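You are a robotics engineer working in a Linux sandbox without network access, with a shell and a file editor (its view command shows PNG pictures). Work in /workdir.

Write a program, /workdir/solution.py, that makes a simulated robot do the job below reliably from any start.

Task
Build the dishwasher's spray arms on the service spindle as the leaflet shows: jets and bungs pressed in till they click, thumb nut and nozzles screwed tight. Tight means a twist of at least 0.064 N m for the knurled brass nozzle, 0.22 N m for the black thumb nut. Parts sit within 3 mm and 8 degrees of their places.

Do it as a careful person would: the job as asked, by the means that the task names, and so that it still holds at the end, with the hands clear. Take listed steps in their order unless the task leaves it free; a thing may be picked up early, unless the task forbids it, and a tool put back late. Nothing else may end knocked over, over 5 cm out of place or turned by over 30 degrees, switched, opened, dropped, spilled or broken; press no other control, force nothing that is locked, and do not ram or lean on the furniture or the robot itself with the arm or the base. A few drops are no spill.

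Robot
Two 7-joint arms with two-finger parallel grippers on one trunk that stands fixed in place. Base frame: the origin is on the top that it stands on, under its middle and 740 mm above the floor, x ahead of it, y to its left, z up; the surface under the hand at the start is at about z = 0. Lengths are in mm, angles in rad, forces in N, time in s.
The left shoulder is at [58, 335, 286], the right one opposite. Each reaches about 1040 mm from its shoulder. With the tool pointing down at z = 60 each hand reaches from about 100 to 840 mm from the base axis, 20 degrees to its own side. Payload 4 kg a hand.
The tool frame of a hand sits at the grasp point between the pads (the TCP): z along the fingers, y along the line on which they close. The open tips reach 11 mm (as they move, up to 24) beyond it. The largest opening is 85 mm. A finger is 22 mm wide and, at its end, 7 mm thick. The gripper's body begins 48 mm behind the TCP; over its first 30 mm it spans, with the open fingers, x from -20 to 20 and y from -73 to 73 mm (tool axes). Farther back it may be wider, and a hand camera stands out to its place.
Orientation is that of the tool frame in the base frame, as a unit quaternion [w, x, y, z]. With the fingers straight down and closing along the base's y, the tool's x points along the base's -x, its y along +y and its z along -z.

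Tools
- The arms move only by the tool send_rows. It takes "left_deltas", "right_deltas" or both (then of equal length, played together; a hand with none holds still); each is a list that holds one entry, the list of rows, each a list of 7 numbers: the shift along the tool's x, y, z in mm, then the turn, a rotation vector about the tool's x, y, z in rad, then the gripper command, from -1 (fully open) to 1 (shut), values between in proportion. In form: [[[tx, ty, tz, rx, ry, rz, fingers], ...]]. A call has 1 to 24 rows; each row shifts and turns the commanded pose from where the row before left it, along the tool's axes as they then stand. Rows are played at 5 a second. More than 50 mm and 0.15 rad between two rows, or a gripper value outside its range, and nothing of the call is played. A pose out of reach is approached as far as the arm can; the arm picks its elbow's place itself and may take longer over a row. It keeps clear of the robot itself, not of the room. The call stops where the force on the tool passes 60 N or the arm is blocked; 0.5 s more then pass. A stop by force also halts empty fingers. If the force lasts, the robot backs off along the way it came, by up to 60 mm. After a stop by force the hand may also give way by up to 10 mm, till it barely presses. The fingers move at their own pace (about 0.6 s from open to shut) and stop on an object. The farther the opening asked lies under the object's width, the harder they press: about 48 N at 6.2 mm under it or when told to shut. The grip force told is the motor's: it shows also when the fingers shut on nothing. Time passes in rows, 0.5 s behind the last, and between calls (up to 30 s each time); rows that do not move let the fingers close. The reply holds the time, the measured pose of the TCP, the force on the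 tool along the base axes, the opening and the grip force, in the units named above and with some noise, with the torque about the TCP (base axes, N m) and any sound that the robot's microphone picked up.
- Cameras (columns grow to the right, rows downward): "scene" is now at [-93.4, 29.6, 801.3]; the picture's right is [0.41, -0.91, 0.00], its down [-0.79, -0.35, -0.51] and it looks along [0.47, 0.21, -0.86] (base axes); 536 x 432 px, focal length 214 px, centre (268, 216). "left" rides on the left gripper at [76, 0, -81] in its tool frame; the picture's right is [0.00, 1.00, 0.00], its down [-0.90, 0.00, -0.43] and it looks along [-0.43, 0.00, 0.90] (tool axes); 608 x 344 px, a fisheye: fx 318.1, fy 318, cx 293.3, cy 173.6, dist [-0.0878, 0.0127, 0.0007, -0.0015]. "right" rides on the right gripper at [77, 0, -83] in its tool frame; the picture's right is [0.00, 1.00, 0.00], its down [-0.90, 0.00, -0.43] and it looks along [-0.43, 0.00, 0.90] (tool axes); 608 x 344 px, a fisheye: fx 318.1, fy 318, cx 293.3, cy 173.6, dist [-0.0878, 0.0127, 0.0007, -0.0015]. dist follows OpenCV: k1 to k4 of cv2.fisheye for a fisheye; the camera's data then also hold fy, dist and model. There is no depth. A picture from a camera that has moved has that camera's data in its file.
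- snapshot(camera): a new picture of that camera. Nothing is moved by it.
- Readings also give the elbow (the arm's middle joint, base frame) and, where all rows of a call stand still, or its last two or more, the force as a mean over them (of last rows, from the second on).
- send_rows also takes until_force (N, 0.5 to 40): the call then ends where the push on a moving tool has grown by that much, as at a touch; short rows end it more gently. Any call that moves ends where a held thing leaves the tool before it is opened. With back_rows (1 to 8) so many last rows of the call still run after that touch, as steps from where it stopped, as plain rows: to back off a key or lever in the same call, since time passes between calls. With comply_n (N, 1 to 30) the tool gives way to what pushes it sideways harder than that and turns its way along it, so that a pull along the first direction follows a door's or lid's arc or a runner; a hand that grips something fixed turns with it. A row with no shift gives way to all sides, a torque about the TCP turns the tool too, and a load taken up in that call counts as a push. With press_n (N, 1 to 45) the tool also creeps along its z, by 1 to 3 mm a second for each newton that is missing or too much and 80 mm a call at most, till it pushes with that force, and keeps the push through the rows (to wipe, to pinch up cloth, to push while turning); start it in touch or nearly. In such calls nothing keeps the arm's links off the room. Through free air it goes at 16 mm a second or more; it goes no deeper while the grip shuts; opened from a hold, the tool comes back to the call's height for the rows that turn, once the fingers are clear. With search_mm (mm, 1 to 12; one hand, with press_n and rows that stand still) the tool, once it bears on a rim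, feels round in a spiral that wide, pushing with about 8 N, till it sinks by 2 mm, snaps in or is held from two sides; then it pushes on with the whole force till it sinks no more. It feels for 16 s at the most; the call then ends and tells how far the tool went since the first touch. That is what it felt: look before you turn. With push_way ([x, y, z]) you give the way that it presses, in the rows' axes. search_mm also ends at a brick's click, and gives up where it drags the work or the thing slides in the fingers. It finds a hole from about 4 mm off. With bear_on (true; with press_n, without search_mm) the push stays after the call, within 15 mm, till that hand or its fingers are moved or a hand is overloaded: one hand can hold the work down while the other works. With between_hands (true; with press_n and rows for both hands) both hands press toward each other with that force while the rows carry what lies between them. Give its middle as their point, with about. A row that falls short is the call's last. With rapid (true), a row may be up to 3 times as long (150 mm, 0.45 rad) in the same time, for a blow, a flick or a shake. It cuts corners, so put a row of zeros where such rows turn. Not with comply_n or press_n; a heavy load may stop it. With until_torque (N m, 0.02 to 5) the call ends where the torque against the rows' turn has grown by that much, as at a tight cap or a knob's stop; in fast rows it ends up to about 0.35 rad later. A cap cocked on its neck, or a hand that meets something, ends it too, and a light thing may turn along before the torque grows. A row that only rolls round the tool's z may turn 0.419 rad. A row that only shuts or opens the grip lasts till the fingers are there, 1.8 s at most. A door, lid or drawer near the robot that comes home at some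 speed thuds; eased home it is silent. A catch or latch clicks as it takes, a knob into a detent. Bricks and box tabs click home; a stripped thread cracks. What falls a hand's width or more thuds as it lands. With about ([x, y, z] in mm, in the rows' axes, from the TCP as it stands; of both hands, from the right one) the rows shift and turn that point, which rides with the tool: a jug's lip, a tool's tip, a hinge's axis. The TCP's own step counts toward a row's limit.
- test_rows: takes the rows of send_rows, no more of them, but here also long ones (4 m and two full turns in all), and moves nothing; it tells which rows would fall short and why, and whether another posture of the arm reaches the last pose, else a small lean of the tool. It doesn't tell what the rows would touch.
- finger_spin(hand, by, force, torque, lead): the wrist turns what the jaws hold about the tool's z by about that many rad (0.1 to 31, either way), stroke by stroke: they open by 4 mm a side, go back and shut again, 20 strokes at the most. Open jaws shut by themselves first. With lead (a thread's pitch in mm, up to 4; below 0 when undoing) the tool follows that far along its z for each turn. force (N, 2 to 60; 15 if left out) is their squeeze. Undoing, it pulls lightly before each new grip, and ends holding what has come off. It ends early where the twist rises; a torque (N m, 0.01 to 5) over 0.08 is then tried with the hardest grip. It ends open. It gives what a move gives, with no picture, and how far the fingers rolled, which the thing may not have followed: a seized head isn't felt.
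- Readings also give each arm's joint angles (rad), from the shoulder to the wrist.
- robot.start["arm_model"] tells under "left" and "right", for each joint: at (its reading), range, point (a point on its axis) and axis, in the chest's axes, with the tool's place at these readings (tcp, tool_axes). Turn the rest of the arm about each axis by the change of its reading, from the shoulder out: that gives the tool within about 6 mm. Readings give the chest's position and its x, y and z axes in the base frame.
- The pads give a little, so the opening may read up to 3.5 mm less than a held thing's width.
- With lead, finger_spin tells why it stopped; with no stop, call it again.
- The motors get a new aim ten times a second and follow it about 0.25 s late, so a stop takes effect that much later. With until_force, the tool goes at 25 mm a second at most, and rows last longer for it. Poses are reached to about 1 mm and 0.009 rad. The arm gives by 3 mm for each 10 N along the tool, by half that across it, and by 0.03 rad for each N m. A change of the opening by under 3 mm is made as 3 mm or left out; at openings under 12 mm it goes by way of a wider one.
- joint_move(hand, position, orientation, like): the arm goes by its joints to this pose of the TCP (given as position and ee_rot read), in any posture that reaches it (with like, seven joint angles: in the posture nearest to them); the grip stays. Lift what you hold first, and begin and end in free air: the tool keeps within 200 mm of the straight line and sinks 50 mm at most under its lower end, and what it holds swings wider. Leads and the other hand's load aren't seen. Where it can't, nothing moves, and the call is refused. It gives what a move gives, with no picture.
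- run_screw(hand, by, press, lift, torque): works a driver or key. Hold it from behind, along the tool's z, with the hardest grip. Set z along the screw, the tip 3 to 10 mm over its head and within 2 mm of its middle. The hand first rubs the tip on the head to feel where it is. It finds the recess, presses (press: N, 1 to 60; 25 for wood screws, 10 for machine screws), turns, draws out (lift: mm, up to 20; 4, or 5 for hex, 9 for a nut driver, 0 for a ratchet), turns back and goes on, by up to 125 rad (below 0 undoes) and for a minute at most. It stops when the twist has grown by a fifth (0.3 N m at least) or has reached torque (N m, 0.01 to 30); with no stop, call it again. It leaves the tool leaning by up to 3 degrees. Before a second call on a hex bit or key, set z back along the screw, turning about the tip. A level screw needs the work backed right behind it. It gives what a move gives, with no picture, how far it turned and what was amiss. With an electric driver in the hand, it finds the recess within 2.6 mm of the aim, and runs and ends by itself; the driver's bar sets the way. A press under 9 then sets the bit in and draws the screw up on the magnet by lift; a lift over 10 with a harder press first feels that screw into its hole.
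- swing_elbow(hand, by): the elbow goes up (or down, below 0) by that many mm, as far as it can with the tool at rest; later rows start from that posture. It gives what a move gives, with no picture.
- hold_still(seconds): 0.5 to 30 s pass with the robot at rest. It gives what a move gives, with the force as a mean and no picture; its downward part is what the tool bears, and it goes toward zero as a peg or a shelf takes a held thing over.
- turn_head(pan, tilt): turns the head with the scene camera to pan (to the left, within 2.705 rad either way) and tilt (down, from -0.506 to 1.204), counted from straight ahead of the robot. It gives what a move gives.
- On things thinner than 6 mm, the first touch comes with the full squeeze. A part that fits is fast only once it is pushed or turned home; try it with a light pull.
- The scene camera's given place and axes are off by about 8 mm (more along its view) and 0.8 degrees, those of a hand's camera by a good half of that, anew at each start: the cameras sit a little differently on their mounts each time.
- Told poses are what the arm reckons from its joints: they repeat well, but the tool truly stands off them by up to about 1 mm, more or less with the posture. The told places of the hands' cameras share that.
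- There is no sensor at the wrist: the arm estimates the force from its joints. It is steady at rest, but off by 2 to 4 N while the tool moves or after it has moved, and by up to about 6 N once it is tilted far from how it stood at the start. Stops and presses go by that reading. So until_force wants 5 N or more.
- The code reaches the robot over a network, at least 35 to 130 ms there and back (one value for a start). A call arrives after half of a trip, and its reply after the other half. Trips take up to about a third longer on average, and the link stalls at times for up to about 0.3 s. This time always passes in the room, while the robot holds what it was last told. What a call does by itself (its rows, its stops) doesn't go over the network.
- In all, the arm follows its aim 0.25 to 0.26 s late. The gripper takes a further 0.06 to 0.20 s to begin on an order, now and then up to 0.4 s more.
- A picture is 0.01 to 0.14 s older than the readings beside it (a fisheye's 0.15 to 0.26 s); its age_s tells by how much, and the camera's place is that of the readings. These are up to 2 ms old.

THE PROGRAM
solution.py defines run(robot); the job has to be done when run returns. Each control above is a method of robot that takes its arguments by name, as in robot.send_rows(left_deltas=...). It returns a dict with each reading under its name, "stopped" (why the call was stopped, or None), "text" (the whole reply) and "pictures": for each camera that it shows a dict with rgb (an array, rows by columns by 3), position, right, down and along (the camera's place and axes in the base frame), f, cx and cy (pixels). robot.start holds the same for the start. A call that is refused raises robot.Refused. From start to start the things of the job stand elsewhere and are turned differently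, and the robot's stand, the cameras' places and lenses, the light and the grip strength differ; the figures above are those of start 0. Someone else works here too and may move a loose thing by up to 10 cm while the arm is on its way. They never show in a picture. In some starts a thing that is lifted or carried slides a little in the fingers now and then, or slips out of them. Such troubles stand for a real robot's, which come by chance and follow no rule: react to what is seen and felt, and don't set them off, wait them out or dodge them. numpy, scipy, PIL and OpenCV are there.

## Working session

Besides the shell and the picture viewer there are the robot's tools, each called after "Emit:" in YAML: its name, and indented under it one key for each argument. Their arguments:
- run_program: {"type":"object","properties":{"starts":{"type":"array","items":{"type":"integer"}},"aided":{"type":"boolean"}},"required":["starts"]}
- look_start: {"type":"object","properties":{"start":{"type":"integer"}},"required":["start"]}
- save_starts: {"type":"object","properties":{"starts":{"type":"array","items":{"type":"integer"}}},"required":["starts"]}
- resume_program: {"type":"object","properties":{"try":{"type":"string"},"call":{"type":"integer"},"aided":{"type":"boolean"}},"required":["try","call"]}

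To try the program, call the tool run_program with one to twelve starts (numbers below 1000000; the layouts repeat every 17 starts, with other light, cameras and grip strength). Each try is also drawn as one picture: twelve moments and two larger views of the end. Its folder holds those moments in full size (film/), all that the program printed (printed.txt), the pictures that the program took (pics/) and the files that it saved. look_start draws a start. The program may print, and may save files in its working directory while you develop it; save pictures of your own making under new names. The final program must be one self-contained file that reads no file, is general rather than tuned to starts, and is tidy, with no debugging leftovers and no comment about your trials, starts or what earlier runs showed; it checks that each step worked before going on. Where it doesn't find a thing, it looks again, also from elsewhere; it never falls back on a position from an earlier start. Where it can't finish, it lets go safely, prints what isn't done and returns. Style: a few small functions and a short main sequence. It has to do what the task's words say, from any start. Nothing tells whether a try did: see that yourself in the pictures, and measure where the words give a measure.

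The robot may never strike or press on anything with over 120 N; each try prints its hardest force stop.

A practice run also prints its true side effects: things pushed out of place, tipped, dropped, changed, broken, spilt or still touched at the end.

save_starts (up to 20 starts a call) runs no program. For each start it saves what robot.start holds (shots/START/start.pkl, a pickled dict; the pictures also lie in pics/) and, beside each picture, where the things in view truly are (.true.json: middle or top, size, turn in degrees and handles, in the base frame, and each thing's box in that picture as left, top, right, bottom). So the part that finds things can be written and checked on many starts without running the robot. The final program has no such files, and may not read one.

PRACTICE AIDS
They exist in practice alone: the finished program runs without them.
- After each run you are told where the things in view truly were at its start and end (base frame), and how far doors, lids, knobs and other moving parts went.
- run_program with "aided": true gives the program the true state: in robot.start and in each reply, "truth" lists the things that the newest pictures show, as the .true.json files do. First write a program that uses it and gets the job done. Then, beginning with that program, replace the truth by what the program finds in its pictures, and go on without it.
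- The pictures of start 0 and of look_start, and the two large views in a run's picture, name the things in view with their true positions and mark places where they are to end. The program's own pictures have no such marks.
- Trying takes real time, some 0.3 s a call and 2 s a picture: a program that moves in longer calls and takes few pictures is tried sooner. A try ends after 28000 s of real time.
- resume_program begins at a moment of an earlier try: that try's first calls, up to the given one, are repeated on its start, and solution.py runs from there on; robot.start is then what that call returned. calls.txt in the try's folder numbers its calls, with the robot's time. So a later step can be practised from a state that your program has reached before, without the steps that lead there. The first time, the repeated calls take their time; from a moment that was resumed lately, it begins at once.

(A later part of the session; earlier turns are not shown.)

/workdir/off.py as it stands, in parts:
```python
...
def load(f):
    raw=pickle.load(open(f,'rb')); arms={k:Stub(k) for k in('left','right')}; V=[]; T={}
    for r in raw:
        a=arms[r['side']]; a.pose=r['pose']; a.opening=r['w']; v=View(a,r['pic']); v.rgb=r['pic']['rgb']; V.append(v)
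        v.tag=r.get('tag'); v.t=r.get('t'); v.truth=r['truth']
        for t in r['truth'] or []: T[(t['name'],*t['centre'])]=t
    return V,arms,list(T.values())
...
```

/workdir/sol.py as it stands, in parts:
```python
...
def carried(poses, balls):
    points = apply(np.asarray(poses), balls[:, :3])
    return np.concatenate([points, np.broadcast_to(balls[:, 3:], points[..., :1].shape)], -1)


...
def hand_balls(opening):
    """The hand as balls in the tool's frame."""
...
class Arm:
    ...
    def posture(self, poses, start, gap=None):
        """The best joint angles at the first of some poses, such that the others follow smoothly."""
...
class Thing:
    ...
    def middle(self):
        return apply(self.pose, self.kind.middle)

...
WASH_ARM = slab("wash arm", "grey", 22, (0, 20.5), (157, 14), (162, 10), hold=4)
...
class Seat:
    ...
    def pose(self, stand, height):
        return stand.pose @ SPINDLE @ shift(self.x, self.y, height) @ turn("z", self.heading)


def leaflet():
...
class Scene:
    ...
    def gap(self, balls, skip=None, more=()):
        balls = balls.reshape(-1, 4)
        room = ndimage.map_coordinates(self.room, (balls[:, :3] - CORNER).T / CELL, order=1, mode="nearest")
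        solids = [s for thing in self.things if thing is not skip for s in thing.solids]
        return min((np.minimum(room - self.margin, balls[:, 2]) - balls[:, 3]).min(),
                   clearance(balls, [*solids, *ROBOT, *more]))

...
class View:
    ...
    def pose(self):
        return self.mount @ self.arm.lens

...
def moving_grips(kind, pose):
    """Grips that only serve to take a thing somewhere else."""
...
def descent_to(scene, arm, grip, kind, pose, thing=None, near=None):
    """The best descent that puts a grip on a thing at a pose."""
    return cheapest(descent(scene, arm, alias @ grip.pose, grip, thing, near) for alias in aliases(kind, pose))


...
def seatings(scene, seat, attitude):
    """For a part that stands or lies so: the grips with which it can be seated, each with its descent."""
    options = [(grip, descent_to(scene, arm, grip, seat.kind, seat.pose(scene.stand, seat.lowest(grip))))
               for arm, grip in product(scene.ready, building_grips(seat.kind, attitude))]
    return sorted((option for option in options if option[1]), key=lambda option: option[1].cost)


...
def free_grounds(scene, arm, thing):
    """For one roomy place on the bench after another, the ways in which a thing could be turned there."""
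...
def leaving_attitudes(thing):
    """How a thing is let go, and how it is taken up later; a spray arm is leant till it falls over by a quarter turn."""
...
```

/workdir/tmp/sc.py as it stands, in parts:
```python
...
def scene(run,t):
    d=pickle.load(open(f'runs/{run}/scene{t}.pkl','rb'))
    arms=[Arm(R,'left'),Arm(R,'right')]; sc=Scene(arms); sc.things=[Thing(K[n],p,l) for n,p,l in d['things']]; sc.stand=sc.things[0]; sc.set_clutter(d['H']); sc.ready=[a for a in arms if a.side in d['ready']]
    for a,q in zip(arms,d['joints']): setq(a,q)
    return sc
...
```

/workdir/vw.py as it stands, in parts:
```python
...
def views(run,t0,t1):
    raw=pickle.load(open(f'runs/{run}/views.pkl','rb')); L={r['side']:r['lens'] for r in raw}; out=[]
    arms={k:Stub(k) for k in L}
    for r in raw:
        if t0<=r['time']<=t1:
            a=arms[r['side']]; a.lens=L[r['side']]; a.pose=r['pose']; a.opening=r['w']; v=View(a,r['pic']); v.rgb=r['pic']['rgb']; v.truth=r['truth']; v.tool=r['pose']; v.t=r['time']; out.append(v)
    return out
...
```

```bash
cd /workdir; cat > tmp/tr.py <<'E'
# true track of a thing over the program's views: tr.py run name t0 t1
import sys,pickle,numpy as np
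np.set_printoptions(precision=1,suppress=True)
V=pickle.load(open('runs/%s/views.pkl'%sys.argv[1],'rb'))
last={}
for v in V:
    if not float(sys.argv[3])<=v['time']<=float(sys.argv[4]): continue
    for t in v['truth'] or []:
        if sys.argv[2] in t['name']:
            c=np.array(t['centre']); k=t['name']
            if k not in last or np.linalg.norm(last[k][0]-c)>2.5:
                print('%7.1f'%v['time'],k,c,'tilt',t['tilt'],'yaw',t['yaw'], '(last seen at %.0f)'%last[k][1] if k in last else '')
                last[k]=[c,v['time']]
            last[k][1]=v['time']
E
python3 tmp/tr.py 035_start23 jet 0 2000; python3 tmp/tr.py 035_start23 bung 0 2800
```

```text
   12.9 blue jet [145. 900.   8.] tilt 90 yaw -29.0 
   12.9 blue jet [413. 685.  16.] tilt 90 yaw -60.0 (last seen at 13)
   12.9 blue jet [366. 554.  16.] tilt 90 yaw 152.0 (last seen at 13)
   12.9 blue jet [313. 573.  16.] tilt 90 yaw 49.0 (last seen at 13)
   12.9 blue jet [431. 863.   8.] tilt 90 yaw -128.0 (last seen at 13)
   12.9 blue jet [258. 651.   8.] tilt 90 yaw 65.0 (last seen at 13)
   16.1 blue jet [145. 900.   8.] tilt 90 yaw -29.0 (last seen at 13)
   16.1 blue jet [413. 685.  16.] tilt 90 yaw -60.0 (last seen at 16)
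   16.1 blue jet [366. 554.  16.] tilt 90 yaw 152.0 (last seen at 16)
   16.1 blue jet [313. 573.  16.] tilt 90 yaw 49.0 (last seen at 16)
   16.1 blue jet [431. 863.   8.] tilt 90 yaw -128.0 (last seen at 16)
   16.1 blue jet [258. 651.   8.] tilt 90 yaw 65.0 (last seen at 16)
   19.1 blue jet [145. 900.   8.] tilt 90 yaw -29.0 (last seen at 16)
   19.1 blue jet [413. 685.  16.] tilt 90 yaw -60.0 (last seen at 19)
   19.1 blue jet [366. 554.  16.] tilt 90 yaw 152.0 (last seen at 19)
   19.1 blue jet [313. 573.  16.] tilt 90 yaw 49.0 (last seen at 19)
   19.1 blue jet [431. 863.   8.] tilt 90 yaw -128.0 (last seen at 19)
   19.1 blue jet [258. 651.   8.] tilt 90 yaw 65.0 (last seen at 19)
   21.6 blue jet [413. 685.  16.] tilt 90 yaw -60.0 (last seen at 19)
   21.6 blue jet [366. 554.  16.] tilt 90 yaw 152.0 (last seen at 22)
   21.6 blue jet [313. 573.  16.] tilt 90 yaw 49.0 (last seen at 22)
   21.6 blue jet [431. 863.   8.] tilt 90 yaw -128.0 (last seen at 22)
   21.6 blue jet [258. 651.   8.] tilt 90 yaw 65.0 (last seen at 22)
   24.0 blue jet [413. 685.  16.] tilt 90 yaw -60.0 (last seen at 22)
   24.0 blue jet [366. 554.  16.] tilt 90 yaw 152.0 (last seen at 24)
   24.0 blue jet [313. 573.  16.] tilt 90 yaw 49.0 (last seen at 24)
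   24.0 blue jet [431. 863.   8.] tilt 90 yaw -128.0 (last seen at 24)
   24.0 blue jet [258. 651.   8.] tilt 90 yaw 65.0 (last seen at 24)
   27.4 blue jet [413. 685.  16.] tilt 90 yaw -60.0 (last seen at 24)
   27.4 blue jet [366. 554.  16.] tilt 90 yaw 152.0 (last seen at 27)
   27.4 blue jet [313. 573.  16.] tilt 90 yaw 49.0 (last seen at 27)
   27.4 blue jet [431. 863.   8.] tilt 90 yaw -128.0 (last seen at 27)
   27.4 blue jet [258. 651.   8.] tilt 90 yaw 65.0 (last seen at 27)
   36.3 blue jet [145. 900.   8.] tilt 90 yaw -29.0 (last seen at 27)
   36.3 blue jet [413. 685.  16.] tilt 90 yaw -60.0 (last seen at 36)
   36.3 blue jet [366. 554.  16.] tilt 90 yaw 152.0 (last seen at 36)
   36.3 blue jet [313. 573.  16.] tilt 90 yaw 49.0 (last seen at 36)
   36.3 blue jet [431. 863.   8.] tilt 90 yaw -128.0 (last seen at 36)
   36.3 blue jet [258. 651.   8.] tilt 90 yaw 65.0 (last seen at 36)
   41.2 blue jet [145. 900.   8.] tilt 90 yaw -29.0 (last seen at 36)
   41.2 blue jet [413. 685.  16.] tilt 90 yaw -60.0 (last seen at 41)
   41.2 blue jet [366. 554.  16.] tilt 90 yaw 152.0 (last seen at 41)
   41.2 blue jet [313. 573.  16.] tilt 90 yaw 49.0 (last seen at 41)
   41.2 blue jet [431. 863.   8.] tilt 90 yaw -128.0 (last seen at 41)
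   41.2 blue jet [258. 651.   8.] tilt 90 yaw 65.0 (last seen at 41)
   46.8 blue jet [145. 900.   8.] tilt 90 yaw -29.0 (last seen at 41)
   46.8 blue jet [413. 685.  16.] tilt 90 yaw -60.0 (last seen at 47)
   46.8 blue jet [366. 554.  16.] tilt 90 yaw 152.0 (last seen at 47)
   46.8 blue jet [313. 573.  16.] tilt 90 yaw 49.0 (last seen at 47)
   46.8 blue jet [431. 863.   8.] tilt 90 yaw -128.0 (last seen at 47)
   46.8 blue jet [258. 651.   8.] tilt 90 yaw 65.0 (last seen at 47)
   51.8 blue jet [413. 685.  16.] tilt 90 yaw -60.0 (last seen at 47)
   51.8 blue jet [366. 554.  16.] tilt 90 yaw 152.0 (last seen at 52)
   51.8 blue jet [313. 573.  16.] tilt 90 yaw 49.0 (last seen at 52)
   51.8 blue jet [431. 863.   8.] tilt 90 yaw -128.0 (last seen at 52)
   51.8 blue jet [258. 651.   8.] tilt 90 yaw 65.0 (last seen at 52)
   66.5 blue jet [413. 685.  16.] tilt 90 yaw -60.0 (last seen at 52)
   66.5 blue jet [366. 554.  16.] tilt 90 yaw 152.0 (last seen at 66)
   66.5 blue jet [313. 573.  16.] tilt 90 yaw 49.0 (last seen at 66)
   66.5 blue jet [431. 863.   8.] tilt 90 yaw -128.0 (last seen at 66)
   66.5 blue jet [258. 651.   8.] tilt 90 yaw 65.0 (last seen at 66)
   92.2 blue jet [145. 900.   8.] tilt 90 yaw -29.0 (last seen at 66)
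   92.2 blue jet [479. 232.   8.] tilt 90 yaw 120.0 (last seen at 92)
   92.2 blue jet [366. 554.  16.] tilt 90 yaw 152.0 (last seen at 92)
   92.2 blue jet [313. 573.  16.] tilt 90 yaw 49.0 (last seen at 92)
   92.2 blue jet [431. 863.   8.] tilt 90 yaw -128.0 (last seen at 92)
   92.2 blue jet [258. 651.   8.] tilt 90 yaw 65.0 (last seen at 92)
  121.2 blue jet [145. 900.   8.] tilt 90 yaw -29.0 (last seen at 92)
  121.2 blue jet [479. 232.   8.] tilt 90 yaw 120.0 (last seen at 121)
  121.2 blue jet [366. 554.  16.] tilt 90 yaw 152.0 (last seen at 121)
  121.2 blue jet [181. 587.   8.] tilt 90 yaw -90.0 (last seen at 121)
  121.2 blue jet [431. 863.   8.] tilt 90 yaw -128.0 (last seen at 121)
  121.2 blue jet [258. 651.   8.] tilt 90 yaw 65.0 (last seen at 121)
  150.8 blue jet [479. 232.   8.] tilt 90 yaw 120.0 (last seen at 121)
  150.8 blue jet [390. 293.   8.] tilt 90 yaw 90.0 (last seen at 151)
  150.8 blue jet [181. 587.   8.] tilt 90 yaw -90.0 (last seen at 151)
  150.8 blue jet [431. 863.   8.] tilt 90 yaw -128.0 (last seen at 151)
  150.8 blue jet [258. 651.   8.] tilt 90 yaw 65.0 (last seen at 151)
  186.0 blue jet [479. 232.   8.] tilt 90 yaw 120.0 (last seen at 151)
  186.0 blue jet [390. 293.   8.] tilt 90 yaw 90.0 (last seen at 186)
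  186.0 blue jet [181. 587.   8.] tilt 90 yaw -90.0 (last seen at 186)
  186.0 blue jet [431. 863.   8.] tilt 90 yaw -128.0 (last seen at 186)
  186.0 blue jet [258. 651.   8.] tilt 90 yaw 65.0 (last seen at 186)
  219.5 blue jet [479. 232.   8.] tilt 90 yaw 120.0 (last seen at 186)
  219.5 blue jet [390. 293.   8.] tilt 90 yaw 90.0 (last seen at 220)
  219.5 blue jet [181. 587.   8.] tilt 90 yaw -90.0 (last seen at 220)
  219.5 blue jet [431. 863.   8.] tilt 90 yaw -128.0 (last seen at 220)
  219.5 blue jet [258. 651.   8.] tilt 90 yaw 65.0 (last seen at 220)
  232.9 blue jet [479. 232.   8.] tilt 90 yaw 120.0 (last seen at 220)
  232.9 blue jet [390. 293.   8.] tilt 90 yaw 90.0 (last seen at 233)
  232.9 blue jet [181. 587.   8.] tilt 90 yaw -90.0 (last seen at 233)
  232.9 blue jet [431. 863.   8.] tilt 90 yaw -128.0 (last seen at 233)
  232.9 blue jet [258. 651.   8.] tilt 90 yaw 65.0 (last seen at 233)
  239.0 blue jet [145. 900.   8.] tilt 90 yaw -29.0 (last seen at 233)
  239.0 blue jet [479. 232.   8.] tilt 90 yaw 120.0 (last seen at 239)
  239.0 blue jet [390. 293.   8.] tilt 90 yaw 90.0 (last seen at 239)
  239.0 blue jet [181. 587.   8.] tilt 90 yaw -90.0 (last seen at 239)
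  239.0 blue jet [431. 863.   8.] tilt 90 yaw -128.0 (last seen at 239)
  239.0 blue jet [258. 651.   8.] tilt 90 yaw 65.0 (last seen at 239)
  246.6 blue jet [145. 900.   8.] tilt 90 yaw -29.0 (last seen at 239)
  246.6 blue jet [479. 232.   8.] tilt 90 yaw 120.0 (last seen at 247)
  246.6 blue jet [390. 293.   8.] tilt 90 yaw 90.0 (last seen at 247)
  246.6 blue jet [181. 587.   8.] tilt 90 yaw -90.0 (last seen at 247)
  246.6 blue jet [431. 863.   8.] tilt 90 yaw -128.0 (last seen at 247)
  246.6 blue jet [258. 651.   8.] tilt 90 yaw 65.0 (last seen at 247)
  250.6 blue jet [145. 900.   8.] tilt 90 yaw -29.0 (last seen at 247)
  250.6 blue jet [479. 232.   8.] tilt 90 yaw 120.0 (last seen at 251)
  250.6 blue jet [390. 293.   8.] tilt 90 yaw 90.0 (last seen at 251)
  250.6 blue jet [181. 587.   8.] tilt 90 yaw -90.0 (last seen at 251)
  250.6 blue jet [431. 863.   8.] tilt 90 yaw -128.0 (last seen at 251)
  250.6 blue jet [258. 651.   8.] tilt 90 yaw 65.0 (last seen at 251)
  254.3 blue jet [479. 232.   8.] tilt 90 yaw 120.0 (last seen at 251)
  254.3 blue jet [390. 293.   8.] tilt 90 yaw 90.0 (last seen at 254)
  254.3 blue jet [181. 587.   8.] tilt 90 yaw -90.0 (last seen at 254)
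  254.3 blue jet [431. 863.   8.] tilt 90 yaw -128.0 (last seen at 254)
  254.3 blue jet [258. 651.   8.] tilt 90 yaw 65.0 (last seen at 254)
  259.8 blue jet [145. 900.   8.] tilt 90 yaw -29.0 (last seen at 254)
  259.8 blue jet [479. 232.   8.] tilt 90 yaw 120.0 (last seen at 260)
  259.8 blue jet [390. 293.   8.] tilt 90 yaw 90.0 (last seen at 260)
  259.8 blue jet [181. 587.   8.] tilt 90 yaw -90.0 (last seen at 260)
  259.8 blue jet [431. 863.   8.] tilt 90 yaw -128.0 (last seen at 260)
  259.8 blue jet [258. 651.   8.] tilt 90 yaw 65.0 (last seen at 260)
  265.1 blue jet [145. 900.   8.] tilt 90 yaw -29.0 (last seen at 260)
  265.1 blue jet [479. 232.   8.] tilt 90 yaw 120.0 (last seen at 265)
  265.1 blue jet [390. 293.   8.] tilt 90 yaw 90.0 (last seen at 265)
  265.1 blue jet [181. 587.   8.] tilt 90 yaw -90.0 (last seen at 265)
  265.1 blue jet [431. 863.   8.] tilt 90 yaw -128.0 (last seen at 265)
  265.1 blue jet [258. 651.   8.] tilt 90 yaw 65.0 (last seen at 265)
  271.7 blue jet [145. 900.   8.] tilt 90 yaw -29.0 (last seen at 265)
  271.7 blue jet [479. 232.   8.] tilt 90 yaw 120.0 (last seen at 272)
  271.7 blue jet [390. 293.   8.] tilt 90 yaw 90.0 (last seen at 272)
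  271.7 blue jet [181. 587.   8.] tilt 90 yaw -90.0 (last seen at 272)
  271.7 blue jet [431. 863.   8.] tilt 90 yaw -128.0 (last seen at 272)
  271.7 blue jet [258. 651.   8.] tilt 90 yaw 65.0 (last seen at 272)
  278.0 blue jet [479. 232.   8.] tilt 90 yaw 120.0 (last seen at 272)
  278.0 blue jet [390. 293.   8.] tilt 90 yaw 90.0 (last seen at 278)
  278.0 blue jet [181. 587.   8.] tilt 90 yaw -90.0 (last seen at 278)
  278.0 blue jet [431. 863.   8.] tilt 90 yaw -128.0 (last seen at 278)
  278.0 blue jet [258. 651.   8.] tilt 90 yaw 65.0 (last seen at 278)
  313.8 blue jet [479. 232.   8.] tilt 90 yaw 120.0 (last seen at 278)
  313.8 blue jet [390. 293.   8.] tilt 90 yaw 90.0 (last seen at 314)
  313.8 blue jet [181. 587.   8.] tilt 90 yaw -90.0 (last seen at 314)
  313.8 blue jet [431. 863.   8.] tilt 90 yaw -128.0 (last seen at 314)
  313.8 blue jet [258. 651.   8.] tilt 90 yaw 65.0 (last seen at 314)
  340.3 blue jet [479. 232.   8.] tilt 90 yaw 120.0 (last seen at 314)
  340.3 blue jet [390. 293.   8.] tilt 90 yaw 90.0 (last seen at 340)
  340.3 blue jet [181. 587.   8.] tilt 90 yaw -90.0 (last seen at 340)
  340.3 blue jet [431. 863.   8.] tilt 90 yaw -128.0 (last seen at 340)
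  340.3 blue jet [274. 645.   8.] tilt 90 yaw -84.0 (last seen at 340)
  346.1 blue jet [479. 232.   8.] tilt 90 yaw 120.0 (last seen at 340)
  346.1 blue jet [390. 293.   8.] tilt 90 yaw 90.0 (last seen at 346)
  346.1 blue jet [181. 587.   8.] tilt 90 yaw -90.0 (last seen at 346)
  346.1 blue jet [431. 863.   8.] tilt 90 yaw -128.0 (last seen at 346)
  346.1 blue jet [274. 645.   8.] tilt 90 yaw -84.0 (last seen at 346)
  353.9 blue jet [479. 232.   8.] tilt 90 yaw 120.0 (last seen at 346)
  353.9 blue jet [390. 293.   8.] tilt 90 yaw 90.0 (last seen at 354)
  353.9 blue jet [181. 587.   8.] tilt 90 yaw -90.0 (last seen at 354)
  353.9 blue jet [431. 863.   8.] tilt 90 yaw -128.0 (last seen at 354)
  353.9 blue jet [274. 645.   8.] tilt 90 yaw -84.0 (last seen at 354)
  386.2 blue jet [479. 232.   8.] tilt 90 yaw 120.0 (last seen at 354)
  386.2 blue jet [390. 293.   8.] tilt 90 yaw 90.0 (last seen at 386)
  386.2 blue jet [181. 587.   8.] tilt 90 yaw -90.0 (last seen at 386)
  386.2 blue jet [431. 863.   8.] tilt 90 yaw -128.0 (last seen at 386)
  386.2 blue jet [274. 645.   8.] tilt 90 yaw -84.0 (last seen at 386)
  410.9 blue jet [479. 232.   8.] tilt 90 yaw 120.0 (last seen at 386)
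  410.9 blue jet [447. 323.   8.] tilt 90 yaw -168.0 (last seen at 411)
  410.9 blue jet [181. 587.   8.] tilt 90 yaw -90.0 (last seen at 411)
  410.9 blue jet [431. 863.   8.] tilt 90 yaw -128.0 (last seen at 411)
  410.9 blue jet [274. 645.   8.] tilt 90 yaw -84.0 (last seen at 411)
  416.8 blue jet [479. 232.   8.] tilt 90 yaw 120.0 (last seen at 411)
  416.8 blue jet [447. 323.   8.] tilt 90 yaw -168.0 (last seen at 417)
  416.8 blue jet [181. 587.   8.] tilt 90 yaw -90.0 (last seen at 417)
  416.8 blue jet [431. 863.   8.] tilt 90 yaw -128.0 (last seen at 417)
  416.8 blue jet [274. 645.   8.] tilt 90 yaw -84.0 (last seen at 417)
  422.2 blue jet [479. 232.   8.] tilt 90 yaw 120.0 (last seen at 417)
  422.2 blue jet [447. 323.   8.] tilt 90 yaw -168.0 (last seen at 422)
  422.2 blue jet [181. 587.   8.] tilt 90 yaw -90.0 (last seen at 422)
  422.2 blue jet [431. 863.   8.] tilt 90 yaw -128.0 (last seen at 422)
  422.2 blue jet [274. 645.   8.] tilt 90 yaw -84.0 (last seen at 422)
  448.6 blue jet [479. 232.   8.] tilt 90 yaw 120.0 (last seen at 422)
  448.6 blue jet [447. 323.   8.] tilt 90 yaw -168.0 (last seen at 449)
  448.6 blue jet [110. 242.   8.] tilt 90 yaw 58.0 (last seen at 449)
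  448.6 blue jet [431. 863.   8.] tilt 90 yaw -128.0 (last seen at 449)
  448.6 blue jet [274. 645.   8.] tilt 90 yaw -84.0 (last seen at 449)
  457.5 blue jet [479. 232.   8.] tilt 90 yaw 120.0 (last seen at 449)
  457.5 blue jet [447. 323.   8.] tilt 90 yaw -168.0 (last seen at 458)
  457.5 blue jet [110. 242.   8.] tilt 90 yaw 58.0 (last seen at 458)
  457.5 blue jet [431. 863.   8.] tilt 90 yaw -128.0 (last seen at 458)
  457.5 blue jet [274. 645.   8.] tilt 90 yaw -84.0 (last seen at 458)
  466.5 blue jet [479. 232.   8.] tilt 90 yaw 120.0 (last seen at 458)
  466.5 blue jet [447. 323.   8.] tilt 90 yaw -168.0 (last seen at 466)
  466.5 blue jet [110. 242.   8.] tilt 90 yaw 58.0 (last seen at 466)
  466.5 blue jet [431. 863.   8.] tilt 90 yaw -128.0 (last seen at 466)
  466.5 blue jet [274. 645.   8.] tilt 90 yaw -84.0 (last seen at 466)
  471.9 blue jet [-498. 1653. -732.] tilt 90 yaw -162.0 (last seen at 466)
  471.9 blue jet [479. 232.   8.] tilt 90 yaw 120.0 (last seen at 472)
  471.9 blue jet [447. 323.   8.] tilt 90 yaw -168.0 (last seen at 472)
  471.9 blue jet [110. 242.   8.] tilt 90 yaw 58.0 (last seen at 472)
  471.9 blue jet [431. 863.   8.] tilt 90 yaw -128.0 (last seen at 472)
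  471.9 blue jet [274. 645.   8.] tilt 90 yaw -84.0 (last seen at 472)
  480.7 blue jet [479. 232.   8.] tilt 90 yaw 120.0 (last seen at 472)
  480.7 blue jet [447. 323.   8.] tilt 90 yaw -168.0 (last seen at 481)
  480.7 blue jet [110. 242.   8.] tilt 90 yaw 58.0 (last seen at 481)
  480.7 blue jet [431. 863.   8.] tilt 90 yaw -128.0 (last seen at 481)
  480.7 blue jet [274. 645.   8.] tilt 90 yaw -84.0 (last seen at 481)
  489.3 blue jet [479. 232.   8.] tilt 90 yaw 120.0 (last seen at 481)
  489.3 blue jet [447. 323.   8.] tilt 90 yaw -168.0 (last seen at 489)
  489.3 blue jet [110. 242.   8.] tilt 90 yaw 58.0 (last seen at 489)
  489.3 blue jet [431. 863.   8.] tilt 90 yaw -128.0 (last seen at 489)
  489.3 blue jet [274. 645.   8.] tilt 90 yaw -84.0 (last seen at 489)
  497.7 blue jet [479. 232.   8.] tilt 90 yaw 120.0 (last seen at 489)
  497.7 blue jet [447. 323.   8.] tilt 90 yaw -168.0 (last seen at 498)
  497.7 blue jet [110. 242.   8.] tilt 90 yaw 58.0 (last seen at 498)
< truncated lines 214-929 >
... seen at 1580)
 1589.0 blue jet [447. 323.   8.] tilt 90 yaw -168.0 (last seen at 1589)
 1589.0 blue jet [340. 665.  63.] tilt 0 yaw 111.0 (last seen at 1589)
 1589.0 blue jet [339. 575.  63.] tilt 0 yaw -73.0 (last seen at 1589)
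 1589.0 blue jet [274. 645.   8.] tilt 90 yaw -84.0 (last seen at 1589)
 1596.6 blue jet [ 75. 448.   8.] tilt 90 yaw -3.0 (last seen at 1589)
 1596.6 blue jet [447. 323.   8.] tilt 90 yaw -168.0 (last seen at 1597)
 1596.6 blue jet [340. 665.  63.] tilt 0 yaw 111.0 (last seen at 1597)
 1596.6 blue jet [339. 575.  63.] tilt 0 yaw -73.0 (last seen at 1597)
 1596.6 blue jet [274. 645.   8.] tilt 90 yaw -84.0 (last seen at 1597)
 1602.7 blue jet [ 75. 448.   8.] tilt 90 yaw -3.0 (last seen at 1597)
 1602.7 blue jet [447. 323.   8.] tilt 90 yaw -168.0 (last seen at 1603)
 1602.7 blue jet [340. 665.  63.] tilt 0 yaw 111.0 (last seen at 1603)
 1602.7 blue jet [339. 575.  63.] tilt 0 yaw -73.0 (last seen at 1603)
 1602.7 blue jet [274. 645.   8.] tilt 90 yaw -84.0 (last seen at 1603)
 1607.5 blue jet [ 75. 448.   8.] tilt 90 yaw -3.0 (last seen at 1603)
 1607.5 blue jet [447. 323.   8.] tilt 90 yaw -168.0 (last seen at 1608)
 1607.5 blue jet [340. 665.  63.] tilt 0 yaw 111.0 (last seen at 1608)
 1607.5 blue jet [339. 575.  63.] tilt 0 yaw -73.0 (last seen at 1608)
 1607.5 blue jet [274. 645.   8.] tilt 90 yaw -84.0 (last seen at 1608)
 1611.6 blue jet [ 75. 448.   8.] tilt 90 yaw -3.0 (last seen at 1608)
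 1611.6 blue jet [447. 323.   8.] tilt 90 yaw -168.0 (last seen at 1612)
 1611.6 blue jet [340. 665.  63.] tilt 0 yaw 111.0 (last seen at 1612)
 1611.6 blue jet [339. 575.  63.] tilt 0 yaw -73.0 (last seen at 1612)
 1611.6 blue jet [274. 645.   8.] tilt 90 yaw -84.0 (last seen at 1612)
 1615.8 blue jet [ 75. 448.   8.] tilt 90 yaw -3.0 (last seen at 1612)
 1615.8 blue jet [447. 323.   8.] tilt 90 yaw -168.0 (last seen at 1616)
 1615.8 blue jet [340. 665.  63.] tilt 0 yaw 111.0 (last seen at 1616)
 1615.8 blue jet [339. 575.  63.] tilt 0 yaw -73.0 (last seen at 1616)
 1615.8 blue jet [274. 645.   8.] tilt 90 yaw -84.0 (last seen at 1616)
 1623.0 blue jet [ 75. 448.   8.] tilt 90 yaw -3.0 (last seen at 1616)
 1623.0 blue jet [447. 323.   8.] tilt 90 yaw -168.0 (last seen at 1623)
 1623.0 blue jet [340. 665.  63.] tilt 0 yaw 111.0 (last seen at 1623)
 1623.0 blue jet [339. 575.  63.] tilt 0 yaw -73.0 (last seen at 1623)
 1623.0 blue jet [274. 645.   8.] tilt 90 yaw -84.0 (last seen at 1623)
 1630.0 blue jet [ 75. 448.   8.] tilt 90 yaw -3.0 (last seen at 1623)
 1630.0 blue jet [447. 323.   8.] tilt 90 yaw -168.0 (last seen at 1630)
 1630.0 blue jet [340. 665.  63.] tilt 0 yaw 111.0 (last seen at 1630)
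 1630.0 blue jet [339. 575.  63.] tilt 0 yaw -73.0 (last seen at 1630)
 1630.0 blue jet [274. 645.   8.] tilt 90 yaw -84.0 (last seen at 1630)
 1636.4 blue jet [ 75. 448.   8.] tilt 90 yaw -3.0 (last seen at 1630)
 1636.4 blue jet [447. 323.   8.] tilt 90 yaw -168.0 (last seen at 1636)
 1636.4 blue jet [340. 665.  63.] tilt 0 yaw 111.0 (last seen at 1636)
 1636.4 blue jet [339. 575.  63.] tilt 0 yaw -73.0 (last seen at 1636)
 1636.4 blue jet [274. 645.   8.] tilt 90 yaw -84.0 (last seen at 1636)
 1641.9 blue jet [ 75. 448.   8.] tilt 90 yaw -3.0 (last seen at 1636)
 1641.9 blue jet [447. 323.   8.] tilt 90 yaw -168.0 (last seen at 1642)
 1641.9 blue jet [340. 665.  63.] tilt 0 yaw 111.0 (last seen at 1642)
 1641.9 blue jet [339. 575.  63.] tilt 0 yaw -73.0 (last seen at 1642)
 1641.9 blue jet [274. 645.   8.] tilt 90 yaw -84.0 (last seen at 1642)
 1646.6 blue jet [ 75. 448.   8.] tilt 90 yaw -3.0 (last seen at 1642)
 1646.6 blue jet [447. 323.   8.] tilt 90 yaw -168.0 (last seen at 1647)
 1646.6 blue jet [340. 665.  63.] tilt 0 yaw 111.0 (last seen at 1647)
 1646.6 blue jet [339. 575.  63.] tilt 0 yaw -73.0 (last seen at 1647)
 1646.6 blue jet [274. 645.   8.] tilt 90 yaw -84.0 (last seen at 1647)
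 1654.9 blue jet [-498. 1653. -732.] tilt 90 yaw -162.0 (last seen at 1647)
 1654.9 blue jet [ 75. 448.   8.] tilt 90 yaw -3.0 (last seen at 1655)
 1654.9 blue jet [447. 323.   8.] tilt 90 yaw -168.0 (last seen at 1655)
 1654.9 blue jet [340. 665.  63.] tilt 0 yaw 111.0 (last seen at 1655)
 1654.9 blue jet [339. 575.  63.] tilt 0 yaw -73.0 (last seen at 1655)
 1654.9 blue jet [274. 645.   8.] tilt 90 yaw -84.0 (last seen at 1655)
 1664.8 blue jet [ 75. 448.   8.] tilt 90 yaw -3.0 (last seen at 1655)
 1664.8 blue jet [447. 323.   8.] tilt 90 yaw -168.0 (last seen at 1665)
 1664.8 blue jet [340. 665.  63.] tilt 0 yaw 111.0 (last seen at 1665)
 1664.8 blue jet [339. 575.  63.] tilt 0 yaw -73.0 (last seen at 1665)
 1664.8 blue jet [274. 645.   8.] tilt 90 yaw -84.0 (last seen at 1665)
 1675.0 blue jet [ 75. 448.   8.] tilt 90 yaw -3.0 (last seen at 1665)
 1675.0 blue jet [447. 323.   8.] tilt 90 yaw -168.0 (last seen at 1675)
 1675.0 blue jet [340. 665.  63.] tilt 0 yaw 111.0 (last seen at 1675)
 1675.0 blue jet [339. 575.  63.] tilt 0 yaw -73.0 (last seen at 1675)
 1675.0 blue jet [274. 645.   8.] tilt 90 yaw -84.0 (last seen at 1675)
 1684.1 blue jet [ 75. 448.   8.] tilt 90 yaw -3.0 (last seen at 1675)
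 1684.1 blue jet [447. 323.   8.] tilt 90 yaw -168.0 (last seen at 1684)
 1684.1 blue jet [340. 665.  63.] tilt 0 yaw 111.0 (last seen at 1684)
 1684.1 blue jet [339. 575.  63.] tilt 0 yaw -73.0 (last seen at 1684)
 1684.1 blue jet [274. 645.   8.] tilt 90 yaw -84.0 (last seen at 1684)
 1692.3 blue jet [ 75. 448.   8.] tilt 90 yaw -3.0 (last seen at 1684)
 1692.3 blue jet [447. 323.   8.] tilt 90 yaw -168.0 (last seen at 1692)
 1692.3 blue jet [340. 665.  63.] tilt 0 yaw 111.0 (last seen at 1692)
 1692.3 blue jet [339. 575.  63.] tilt 0 yaw -73.0 (last seen at 1692)
 1692.3 blue jet [274. 645.   8.] tilt 90 yaw -84.0 (last seen at 1692)
 1701.5 blue jet [ 75. 448.   8.] tilt 90 yaw -3.0 (last seen at 1692)
 1701.5 blue jet [447. 323.   8.] tilt 90 yaw -168.0 (last seen at 1702)
 1701.5 blue jet [340. 665.  63.] tilt 0 yaw 111.0 (last seen at 1702)
 1701.5 blue jet [339. 575.  63.] tilt 0 yaw -73.0 (last seen at 1702)
 1701.5 blue jet [274. 645.   8.] tilt 90 yaw -84.0 (last seen at 1702)
 1705.4 blue jet [ 75. 448.   8.] tilt 90 yaw -3.0 (last seen at 1702)
 1705.4 blue jet [447. 323.   8.] tilt 90 yaw -168.0 (last seen at 1705)
 1705.4 blue jet [340. 665.  63.] tilt 0 yaw 111.0 (last seen at 1705)
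 1705.4 blue jet [339. 575.  63.] tilt 0 yaw -73.0 (last seen at 1705)
 1705.4 blue jet [274. 645.   8.] tilt 90 yaw -84.0 (last seen at 1705)
 1718.3 blue jet [ 75. 448.   8.] tilt 90 yaw -3.0 (last seen at 1705)
 1718.3 blue jet [447. 323.   8.] tilt 90 yaw -168.0 (last seen at 1718)
 1718.3 blue jet [340. 665.  63.] tilt 0 yaw 111.0 (last seen at 1718)
 1718.3 blue jet [339. 575.  63.] tilt 0 yaw -73.0 (last seen at 1718)
 1718.3 blue jet [274. 645.   8.] tilt 90 yaw -84.0 (last seen at 1718)
 1726.3 blue jet [ 75. 448.   8.] tilt 90 yaw -3.0 (last seen at 1718)
 1726.3 blue jet [447. 323.   8.] tilt 90 yaw -168.0 (last seen at 1726)
 1726.3 blue jet [340. 665.  63.] tilt 0 yaw 111.0 (last seen at 1726)
 1726.3 blue jet [339. 575.  63.] tilt 0 yaw -73.0 (last seen at 1726)
 1726.3 blue jet [274. 645.   8.] tilt 90 yaw -84.0 (last seen at 1726)
 1733.4 blue jet [ 75. 448.   8.] tilt 90 yaw -3.0 (last seen at 1726)
 1733.4 blue jet [447. 323.   8.] tilt 90 yaw -168.0 (last seen at 1733)
 1733.4 blue jet [340. 665.  63.] tilt 0 yaw 111.0 (last seen at 1733)
 1733.4 blue jet [339. 575.  63.] tilt 0 yaw -73.0 (last seen at 1733)
 1733.4 blue jet [274. 645.   8.] tilt 90 yaw -84.0 (last seen at 1733)
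 1742.6 blue jet [ 75. 448.   8.] tilt 90 yaw -3.0 (last seen at 1733)
 1742.6 blue jet [447. 323.   8.] tilt 90 yaw -168.0 (last seen at 1743)
 1742.6 blue jet [340. 665.  63.] tilt 0 yaw 111.0 (last seen at 1743)
 1742.6 blue jet [339. 575.  63.] tilt 0 yaw -73.0 (last seen at 1743)
 1742.6 blue jet [274. 645.   8.] tilt 90 yaw -84.0 (last seen at 1743)
 1751.3 blue jet [ 75. 448.   8.] tilt 90 yaw -3.0 (last seen at 1743)
 1751.3 blue jet [447. 323.   8.] tilt 90 yaw -168.0 (last seen at 1751)
 1751.3 blue jet [340. 665.  63.] tilt 0 yaw 111.0 (last seen at 1751)
 1751.3 blue jet [339. 575.  63.] tilt 0 yaw -73.0 (last seen at 1751)
 1751.3 blue jet [274. 645.   8.] tilt 90 yaw -84.0 (last seen at 1751)
 1776.7 blue jet [ 75. 448.   8.] tilt 90 yaw -3.0 (last seen at 1751)
 1776.7 blue jet [480. 229.   8.] tilt 90 yaw -149.0 (last seen at 1777)
 1776.7 blue jet [340. 665.  63.] tilt 0 yaw 111.0 (last seen at 1777)
 1776.7 blue jet [339. 575.  63.] tilt 0 yaw -73.0 (last seen at 1777)
 1776.7 blue jet [274. 645.   8.] tilt 90 yaw -84.0 (last seen at 1777)
 1796.2 blue jet [ 75. 448.   8.] tilt 90 yaw -3.0 (last seen at 1777)
 1796.2 blue jet [339. 540.  80.] tilt 1 yaw 53.0 (last seen at 1796)
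 1796.2 blue jet [340. 665.  63.] tilt 0 yaw 111.0 (last seen at 1796)
 1796.2 blue jet [339. 575.  63.] tilt 0 yaw -73.0 (last seen at 1796)
 1796.2 blue jet [274. 645.   8.] tilt 90 yaw -84.0 (last seen at 1796)
 1821.4 blue jet [ 75. 448.   8.] tilt 90 yaw -3.0 (last seen at 1796)
 1821.4 blue jet [339. 540.  63.] tilt 0 yaw 52.0 (last seen at 1821)
 1821.4 blue jet [340. 665.  63.] tilt 0 yaw 111.0 (last seen at 1821)
 1821.4 blue jet [340. 575.  63.] tilt 0 yaw -73.0 (last seen at 1821)
 1821.4 blue jet [274. 645.   8.] tilt 90 yaw -84.0 (last seen at 1821)
 1851.2 blue jet [ 75. 448.   8.] tilt 90 yaw -3.0 (last seen at 1821)
 1851.2 blue jet [339. 540.  63.] tilt 0 yaw 52.0 (last seen at 1851)
 1851.2 blue jet [340. 665.  63.] tilt 0 yaw 111.0 (last seen at 1851)
 1851.2 blue jet [340. 575.  63.] tilt 0 yaw -73.0 (last seen at 1851)
 1851.2 blue jet [212. 707.   8.] tilt 90 yaw 120.0 (last seen at 1851)
 1860.1 blue jet [ 75. 448.   8.] tilt 90 yaw -3.0 (last seen at 1851)
 1860.1 blue jet [339. 540.  63.] tilt 0 yaw 52.0 (last seen at 1860)
 1860.1 blue jet [340. 665.  63.] tilt 0 yaw 111.0 (last seen at 1860)
 1860.1 blue jet [340. 575.  63.] tilt 0 yaw -73.0 (last seen at 1860)
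 1860.1 blue jet [212. 707.   8.] tilt 90 yaw 120.0 (last seen at 1860)
 1866.3 blue jet [ 75. 448.   8.] tilt 90 yaw -3.0 (last seen at 1860)
 1866.3 blue jet [339. 540.  63.] tilt 0 yaw 52.0 (last seen at 1866)
 1866.3 blue jet [340. 665.  63.] tilt 0 yaw 111.0 (last seen at 1866)
 1866.3 blue jet [340. 575.  63.] tilt 0 yaw -73.0 (last seen at 1866)
 1866.3 blue jet [212. 707.   8.] tilt 90 yaw 120.0 (last seen at 1866)
 1870.7 blue jet [ 75. 448.   8.] tilt 90 yaw -3.0 (last seen at 1866)
 1870.7 blue jet [339. 540.  63.] tilt 0 yaw 52.0 (last seen at 1871)
 1870.7 blue jet [340. 665.  63.] tilt 0 yaw 111.0 (last seen at 1871)
 1870.7 blue jet [340. 575.  63.] tilt 0 yaw -73.0 (last seen at 1871)
 1870.7 blue jet [212. 707.   8.] tilt 90 yaw 120.0 (last seen at 1871)
 1886.7 blue jet [ 75. 448.   8.] tilt 90 yaw -3.0 (last seen at 1871)
 1886.7 blue jet [339. 540.  63.] tilt 0 yaw 52.0 (last seen at 1887)
 1886.7 blue jet [340. 665.  63.] tilt 0 yaw 111.0 (last seen at 1887)
 1886.7 blue jet [340. 575.  63.] tilt 0 yaw -73.0 (last seen at 1887)
 1886.7 blue jet [340. 733.  81.] tilt 0 yaw -17.0 (last seen at 1887)
 1917.0 blue jet [ 75. 448.   8.] tilt 90 yaw -3.0 (last seen at 1887)
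 1917.0 blue jet [341. 540.  63.] tilt 0 yaw 52.0 (last seen at 1917)
 1917.0 blue jet [340. 665.  63.] tilt 0 yaw 112.0 (last seen at 1917)
 1917.0 blue jet [340. 575.  63.] tilt 0 yaw -73.0 (last seen at 1917)
 1917.0 blue jet [340. 733.  63.] tilt 0 yaw -16.0 (last seen at 1917)
 1944.7 blue jet [212. 712.   8.] tilt 90 yaw 30.0 (last seen at 1917)
 1944.7 blue jet [341. 540.  63.] tilt 0 yaw 52.0 (last seen at 1945)
 1944.7 blue jet [340. 665.  63.] tilt 0 yaw 112.0 (last seen at 1945)
 1944.7 blue jet [340. 575.  63.] tilt 0 yaw -73.0 (last seen at 1945)
 1944.7 blue jet [340. 733.  63.] tilt 0 yaw -16.0 (last seen at 1945)
 1966.4 blue jet [339. 507.  80.] tilt 1 yaw -176.0 (last seen at 1945)
 1966.4 blue jet [341. 540.  63.] tilt 0 yaw 52.0 (last seen at 1966)
 1966.4 blue jet [340. 665.  63.] tilt 0 yaw 112.0 (last seen at 1966)
 1966.4 blue jet [340. 575.  63.] tilt 0 yaw -73.0 (last seen at 1966)
 1966.4 blue jet [340. 733.  63.] tilt 0 yaw -16.0 (last seen at 1966)
 1995.2 blue jet [340. 507.  63.] tilt 0 yaw -176.0 (last seen at 1966)
 1995.2 blue jet [340. 540.  63.] tilt 0 yaw 52.0 (last seen at 1995)
 1995.2 blue jet [340. 665.  63.] tilt 0 yaw 111.0 (last seen at 1995)
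 1995.2 blue jet [340. 575.  63.] tilt 0 yaw -73.0 (last seen at 1995)
 1995.2 blue jet [341. 733.  63.] tilt 0 yaw -16.0 (last seen at 1995)
   12.9 red bung [166. 854.  11.] tilt 0 yaw 66.0 
   12.9 red bung [169. 774.  11.] tilt 0 yaw -9.0 (last seen at 13)
   16.1 red bung [166. 854.  11.] tilt 0 yaw 66.0 (last seen at 13)
   16.1 red bung [169. 774.  11.] tilt 0 yaw -9.0 (last seen at 16)
   19.1 red bung [166. 854.  11.] tilt 0 yaw 66.0 (last seen at 16)
   19.1 red bung [169. 774.  11.] tilt 0 yaw -9.0 (last seen at 19)
   21.6 red bung [166. 854.  11.] tilt 0 yaw 66.0 (last seen at 19)
   36.3 red bung [169. 774.  11.] tilt 0 yaw -9.0 (last seen at 36)
   41.2 red bung [166. 854.  11.] tilt 0 yaw 66.0 (last seen at 36)
   41.2 red bung [169. 774.  11.] tilt 0 yaw -9.0 (last seen at 41)
   46.8 red bung [166. 854.  11.] tilt 0 yaw 66.0 (last seen at 41)
   51.8 red bung [169. 774.  11.] tilt 0 yaw -9.0 (last seen at 47)
   92.2 red bung [166. 854.  11.] tilt 0 yaw 66.0 (last seen at 52)
   92.2 red bung [169. 774.  11.] tilt 0 yaw -9.0 (last seen at 92)
  121.2 red bung [166. 854.  11.] tilt 0 yaw 66.0 (last seen at 92)
  121.2 red bung [169. 774.  11.] tilt 0 yaw -9.0 (last seen at 121)
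  150.8 red bung [166. 854.  11.] tilt 0 yaw 66.0 (last seen at 121)
  150.8 red bung [169. 774.  11.] tilt 0 yaw -9.0 (last seen at 151)
  239.0 red bung [166. 854.  11.] tilt 0 yaw 66.0 (last seen at 233)
  239.0 red bung [169. 774.  11.] tilt 0 yaw -9.0 (last seen at 239)
  246.6 red bung [166. 854.  11.] tilt 0 yaw 66.0 (last seen at 239)
  246.6 red bung [169. 774.  11.] tilt 0 yaw -9.0 (last seen at 247)
  250.6 red bung [166. 854.  11.] tilt 0 yaw 66.0 (last seen at 247)
  250.6 red bung [169. 774.  11.] tilt 0 yaw -9.0 (last seen at 251)
  254.3 red bung [166. 854.  11.] tilt 0 yaw 66.0 (last seen at 251)
  254.3 red bung [169. 774.  11.] tilt 0 yaw -9.0 (last seen at 254)
  259.8 red bung [166. 854.  11.] tilt 0 yaw 66.0 (last seen at 254)
  259.8 red bung [169. 774.  11.] tilt 0 yaw -9.0 (last seen at 260)
  265.1 red bung [166. 854.  11.] tilt 0 yaw 66.0 (last seen at 260)
  265.1 red bung [169. 774.  11.] tilt 0 yaw -9.0 (last seen at 265)
  271.7 red bung [166. 854.  11.] tilt 0 yaw 66.0 (last seen at 265)
  271.7 red bung [169. 774.  11.] tilt 0 yaw -9.0 (last seen at 272)
  313.8 red bung [166. 854.  11.] tilt 0 yaw 66.0 (last seen at 278)
  313.8 red bung [169. 774.  11.] tilt 0 yaw -9.0 (last seen at 314)
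  346.1 red bung [ 28. 976.  11.] tilt 90 yaw 142.0 (last seen at 314)
 2790.9 red bung [183. 740.  11.] tilt 90 yaw -30.0 (last seen at 2767)
```

```bash
cd /workdir; cat > tmp/tr.py <<'E'
# true track of a thing over the program's views: tr.py run name t0 t1
import sys,pickle,numpy as np
np.set_printoptions(precision=0,suppress=True)
V=pickle.load(open('runs/%s/views.pkl'%sys.argv[1],'rb'))
known=[];n=0
for v in V:
    if not float(sys.argv[3])<=v['time']<=float(sys.argv[4]): continue
    for t in v['truth'] or []:
        if sys.argv[2] in t['name'] and 'leaf' not in t['name']:
            c=np.array([*t['centre'],t['tilt']/4])
            if all(np.linalg.norm(k-c)>2.5 for k in known):
                known.append(c); n+=1
                if n<40: print('%7.1f'%v['time'],t['name'],c[:3],'tilt',t['tilt'],'yaw',t['yaw'])
E
for r in 035_start18 035_start20; do echo $r; grep -n "HARNESS\|SETBACK\|seek ->\|plan_" runs/$r/log.txt | tail -22| cut -c1-170; python3 tmp/tr.py $r "wash arm" 0 9999; done; cat tmp/sc.py; sed -n 1,40p vw.py
```

```text
035_start18
258:  434.3 seek -> wash arm [129.6 137.1  10.9] tilt 180 hd -88.0 score 0.89 TRUE err [ 1.6 -0.9 -0.1] tilt 180 yaw -88 (3.3s)
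260:  434.3 plan_building -> None (0.0s)
261:  434.3 plan_moving -> None (9.1s)
262:  434.3 plan_moving -> None (9.6s)
263:  434.3 plan_moving -> None (10.6s)
264:  434.3 plan_moving -> None (10.3s)
265:  434.3 !! SETBACK no hand gets at the wash arm
280:  498.2 seek -> wash arm [129.7 137.2  10.9] tilt 180 hd -87.8 score 0.76 TRUE err [ 1.7 -0.8 -0.1] tilt 180 yaw -88 (3.0s)
282:  498.2 plan_building -> None (0.0s)
283:  498.2 plan_moving -> None (9.9s)
284:  498.2 plan_moving -> None (9.7s)
285:  498.2 plan_moving -> None (9.5s)
286:  498.2 plan_moving -> None (9.7s)
287:  498.2 !! SETBACK no hand gets at the wash arm
303:  565.7 seek -> wash arm [128.1 137.5   8.7] tilt 178 hd -88.2 score 0.94 TRUE err [ 0.1 -0.5 -2.3] tilt 180 yaw -88 (2.7s)
305:  565.7 plan_building -> None (0.0s)
306:  565.7 plan_moving -> None (9.5s)
307:  565.7 plan_moving -> None (9.6s)
308:  565.7 plan_moving -> None (9.7s)
309:  565.7 plan_moving -> None (9.6s)
310:  565.7 !! SETBACK no hand gets at the wash arm
311:  565.7 HARNESS skips wash arm no hand gets at the wash arm
   14.6 grey wash arm [210. 134.  11.] tilt 0 yaw -86.0
  298.4 grey wash arm [128. 138.  11.] tilt 180 yaw -88.0
035_start20
62:   93.5 plan_moving -> jet [425.4  13.9  16. ] tilt 90 hd 69.3 by right tilt 0/0 grip 0.0 cost 0.1/1.8 spare 14/14 to [241.  160.3  25.5] (1.5s)
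84:  136.3 plan_building -> bearing ring [253.8 -76.3   4.5] tilt 0 hd -164.7 by right tilt 32/32 grip 0.6 cost 0.8/0.9 spare 14/14 to [387.5  76.3  54.9] (1.7s)
99:  152.3 HARNESS drops bearing ring [347.9  12.7  93.2]
101:  153.3 !! SETBACK the bearing ring slipped
111:  164.8 seek -> bearing ring [324.4  12.5   7.2] tilt 13 hd -1.0 score 0.89 TRUE err [ 0.4  0.5 -1.8] tilt 166 yaw 157 (0.4s)
113:  164.8 plan_building -> bearing ring [324.4  12.5   7.2] tilt 13 hd -1.0 by right tilt 28/32 grip 0.6 cost 0.8/0.9 spare 14/14 to [388.7  76.6  54.9] (1.5s)
137:  195.3 plan_building -> wash arm [171.2 116.3  11. ] tilt 0 hd -60.2 by right tilt 0/0 grip 0.7 cost 0.9/1.0 spare 14/14 to [390.  109.8  63.3] (0.4s)
153:  211.7 HARNESS rolls -115
154:  211.7 HARNESS drops wash arm [175.  119.7 119.3]
156:  212.9 !! SETBACK the wash arm slipped
160:  215.1 !! SETBACK no free way for the right arm
162:  215.1 !! SETBACK no free way for the right arm
164:  215.1 !! SETBACK no free way for the right arm
166:  215.1 !! SETBACK no free way for the right arm
168:  215.1 !! SETBACK no free way for the right arm
169:  215.1 HARNESS skips wash arm no free way for the right arm
   14.2 grey wash arm [170. 116.  11.] tilt 0 yaw -60.0
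import sys; sys.path.insert(0,'/workdir'); sys.path.insert(0,'/workdir/tmp')
from off import *
from p1 import park,setq,R
K={k.name:k for k in(PLATE,BIG_BLOCK,SMALL_BLOCK,WASH_ARM,RINSE_ARM,JET,BUNG,NOZZLE,RING,SLEEVE,NUT)}
def scene(run,t):
    d=pickle.load(open(f'runs/{run}/scene{t}.pkl','rb'))
    arms=[Arm(R,'left'),Arm(R,'right')]; sc=Scene(arms); sc.things=[Thing(K[n],p,l) for n,p,l in d['things']]; sc.stand=sc.things[0]; sc.set_clutter(d['H']); sc.ready=[a for a in arms if a.side in d['ready']]
    for a,q in zip(arms,d['joints']): setq(a,q)
    return sc
def why(sc,arm,q):
    out={}
    hand = ROUGH if arm.load is None else np.vstack([ROUGH, carried(inv(arm.grip), arm.load.kind.balls)])
    for nm,B in(('hand',carried(arm.forward(q)[2],hand).reshape(-1,4)),('link',arm.link_balls(q).reshape(-1,4))):
        room = ndimage.map_coordinates(sc.room, (B[:, :3] - CORNER).T / CELL, order=1, mode="nearest")
        out[nm]=dict(clutter=round((room-B[:,3]).min()),robot=round(clearance(B,ROBOT)),things=round(clearance(B,[s for t in sc.things if t is not arm.load for s in t.solids])),other=round(clearance(B,[s for o in sc.arms if o is not arm for s in o.solids()])))
    return out
# vw.py run t0 t1 [kind]: views between two times
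import sys; from off import *
def views(run,t0,t1):
    raw=pickle.load(open(f'runs/{run}/views.pkl','rb')); L={r['side']:r['lens'] for r in raw}; out=[]
    arms={k:Stub(k) for k in L}
    for r in raw:
        if t0<=r['time']<=t1:
            a=arms[r['side']]; a.lens=L[r['side']]; a.pose=r['pose']; a.opening=r['w']; v=View(a,r['pic']); v.rgb=r['pic']['rgb']; v.truth=r['truth']; v.tool=r['pose']; v.t=r['time']; out.append(v)
    return out
if __name__=='__main__':
    ims=[]; a=sys.argv[1:]
    for i in range(0,len(a),3): ims+=[v.rgb for v in views(a[i],float(a[i+1]),float(a[i+2]))]
    sheet(ims,min(len(ims),3),1 if len(ims)<3 else .8)
```

```bash
cd /workdir; ls runs/035_start18/*.pkl; cat > tmp/q1.py <<'E'
from sc import *
import time
sc=scene('035_start18',565)
for t in sc.things: print(t.kind.name,t.middle.round(),round(t.pose[2,2],2))
print([a.side for a in sc.ready])
th=[t for t in sc.things if t.kind is WASH_ARM][0]
seat=leaflet()[1]
takes=[]
for grip in moving_grips(th.kind,th.pose):
    for arm in sc.ready:
        take=descent_to(sc,arm,grip,th.kind,th.pose,th)
        if take: takes.append((take.cost,grip,take))
print(len(takes),[ (round(c,1),t.arm.side) for c,g,t in takes])
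first,later=leaving_attitudes(th)
print('seatings',len(seatings(sc,seat,later)))
for c,grip,take in sorted(takes,key=lambda o:o[0])[:4]:
    n=m=k=0
    for grounds in islice(free_grounds(sc,take.arm,th),0,90,3):
        for g in grounds:
            n+=1
            l=descent_to(sc,take.arm,grip,th.kind,g@first,th,take.joints)
            m+=l is not None
            if not l:
                p=g@first@grip.pose
                if k<2: k+=1; print('  pose',p[:3,3].round(),'z',p[:3,2].round(2),'gap',sc.gap(carried(p,hand_balls(round(grip.width+7))),th), 'post',take.arm.posture([p],take.joints)[1])
    print(take.arm.side,'grounds',n,'leaves',m)
E
cd tmp; python3 q1.py
```

```text
runs/035_start18/scene215.pkl
runs/035_start18/scene285.pkl
runs/035_start18/scene305.pkl
runs/035_start18/scene369.pkl
runs/035_start18/scene434.pkl
runs/035_start18/scene498.pkl
runs/035_start18/scene565.pkl
runs/035_start18/views.pklTraceback (most recent call last):
  File "/workdir/tmp/q1.py", line 1, in <module>
    from sc import *
  File "/workdir/tmp/sc.py", line 3, in <module>
    from p1 import park,setq,R
  File "/workdir/tmp/p1.py", line 4, in <module>
    class R: start=pickle.load(open('shots/0/start.pkl','rb'))
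  File "/workdir/tmp/p1.py", line 4, in R
    class R: start=pickle.load(open('shots/0/start.pkl','rb'))
                               ~~~~^^^^^^^^^^^^^^^^^^^^^^^^^^
FileNotFoundError: [Errno 2] No such file or directory: 'shots/0/start.pkl'
```

```bash
cd /workdir; PYTHONPATH=tmp python3 tmp/q1.py
```

```text
Traceback (most recent call last):
  File "/workdir/tmp/q1.py", line 1, in <module>
    from sc import *
  File "/workdir/tmp/sc.py", line 2, in <module>
    from off import *
  File "/workdir/off.py", line 3, in <module>
    from sol import *
  File "/workdir/sol.py", line 13, in <module>
    import cv2
ModuleNotFoundError: No module named 'cv2'
```

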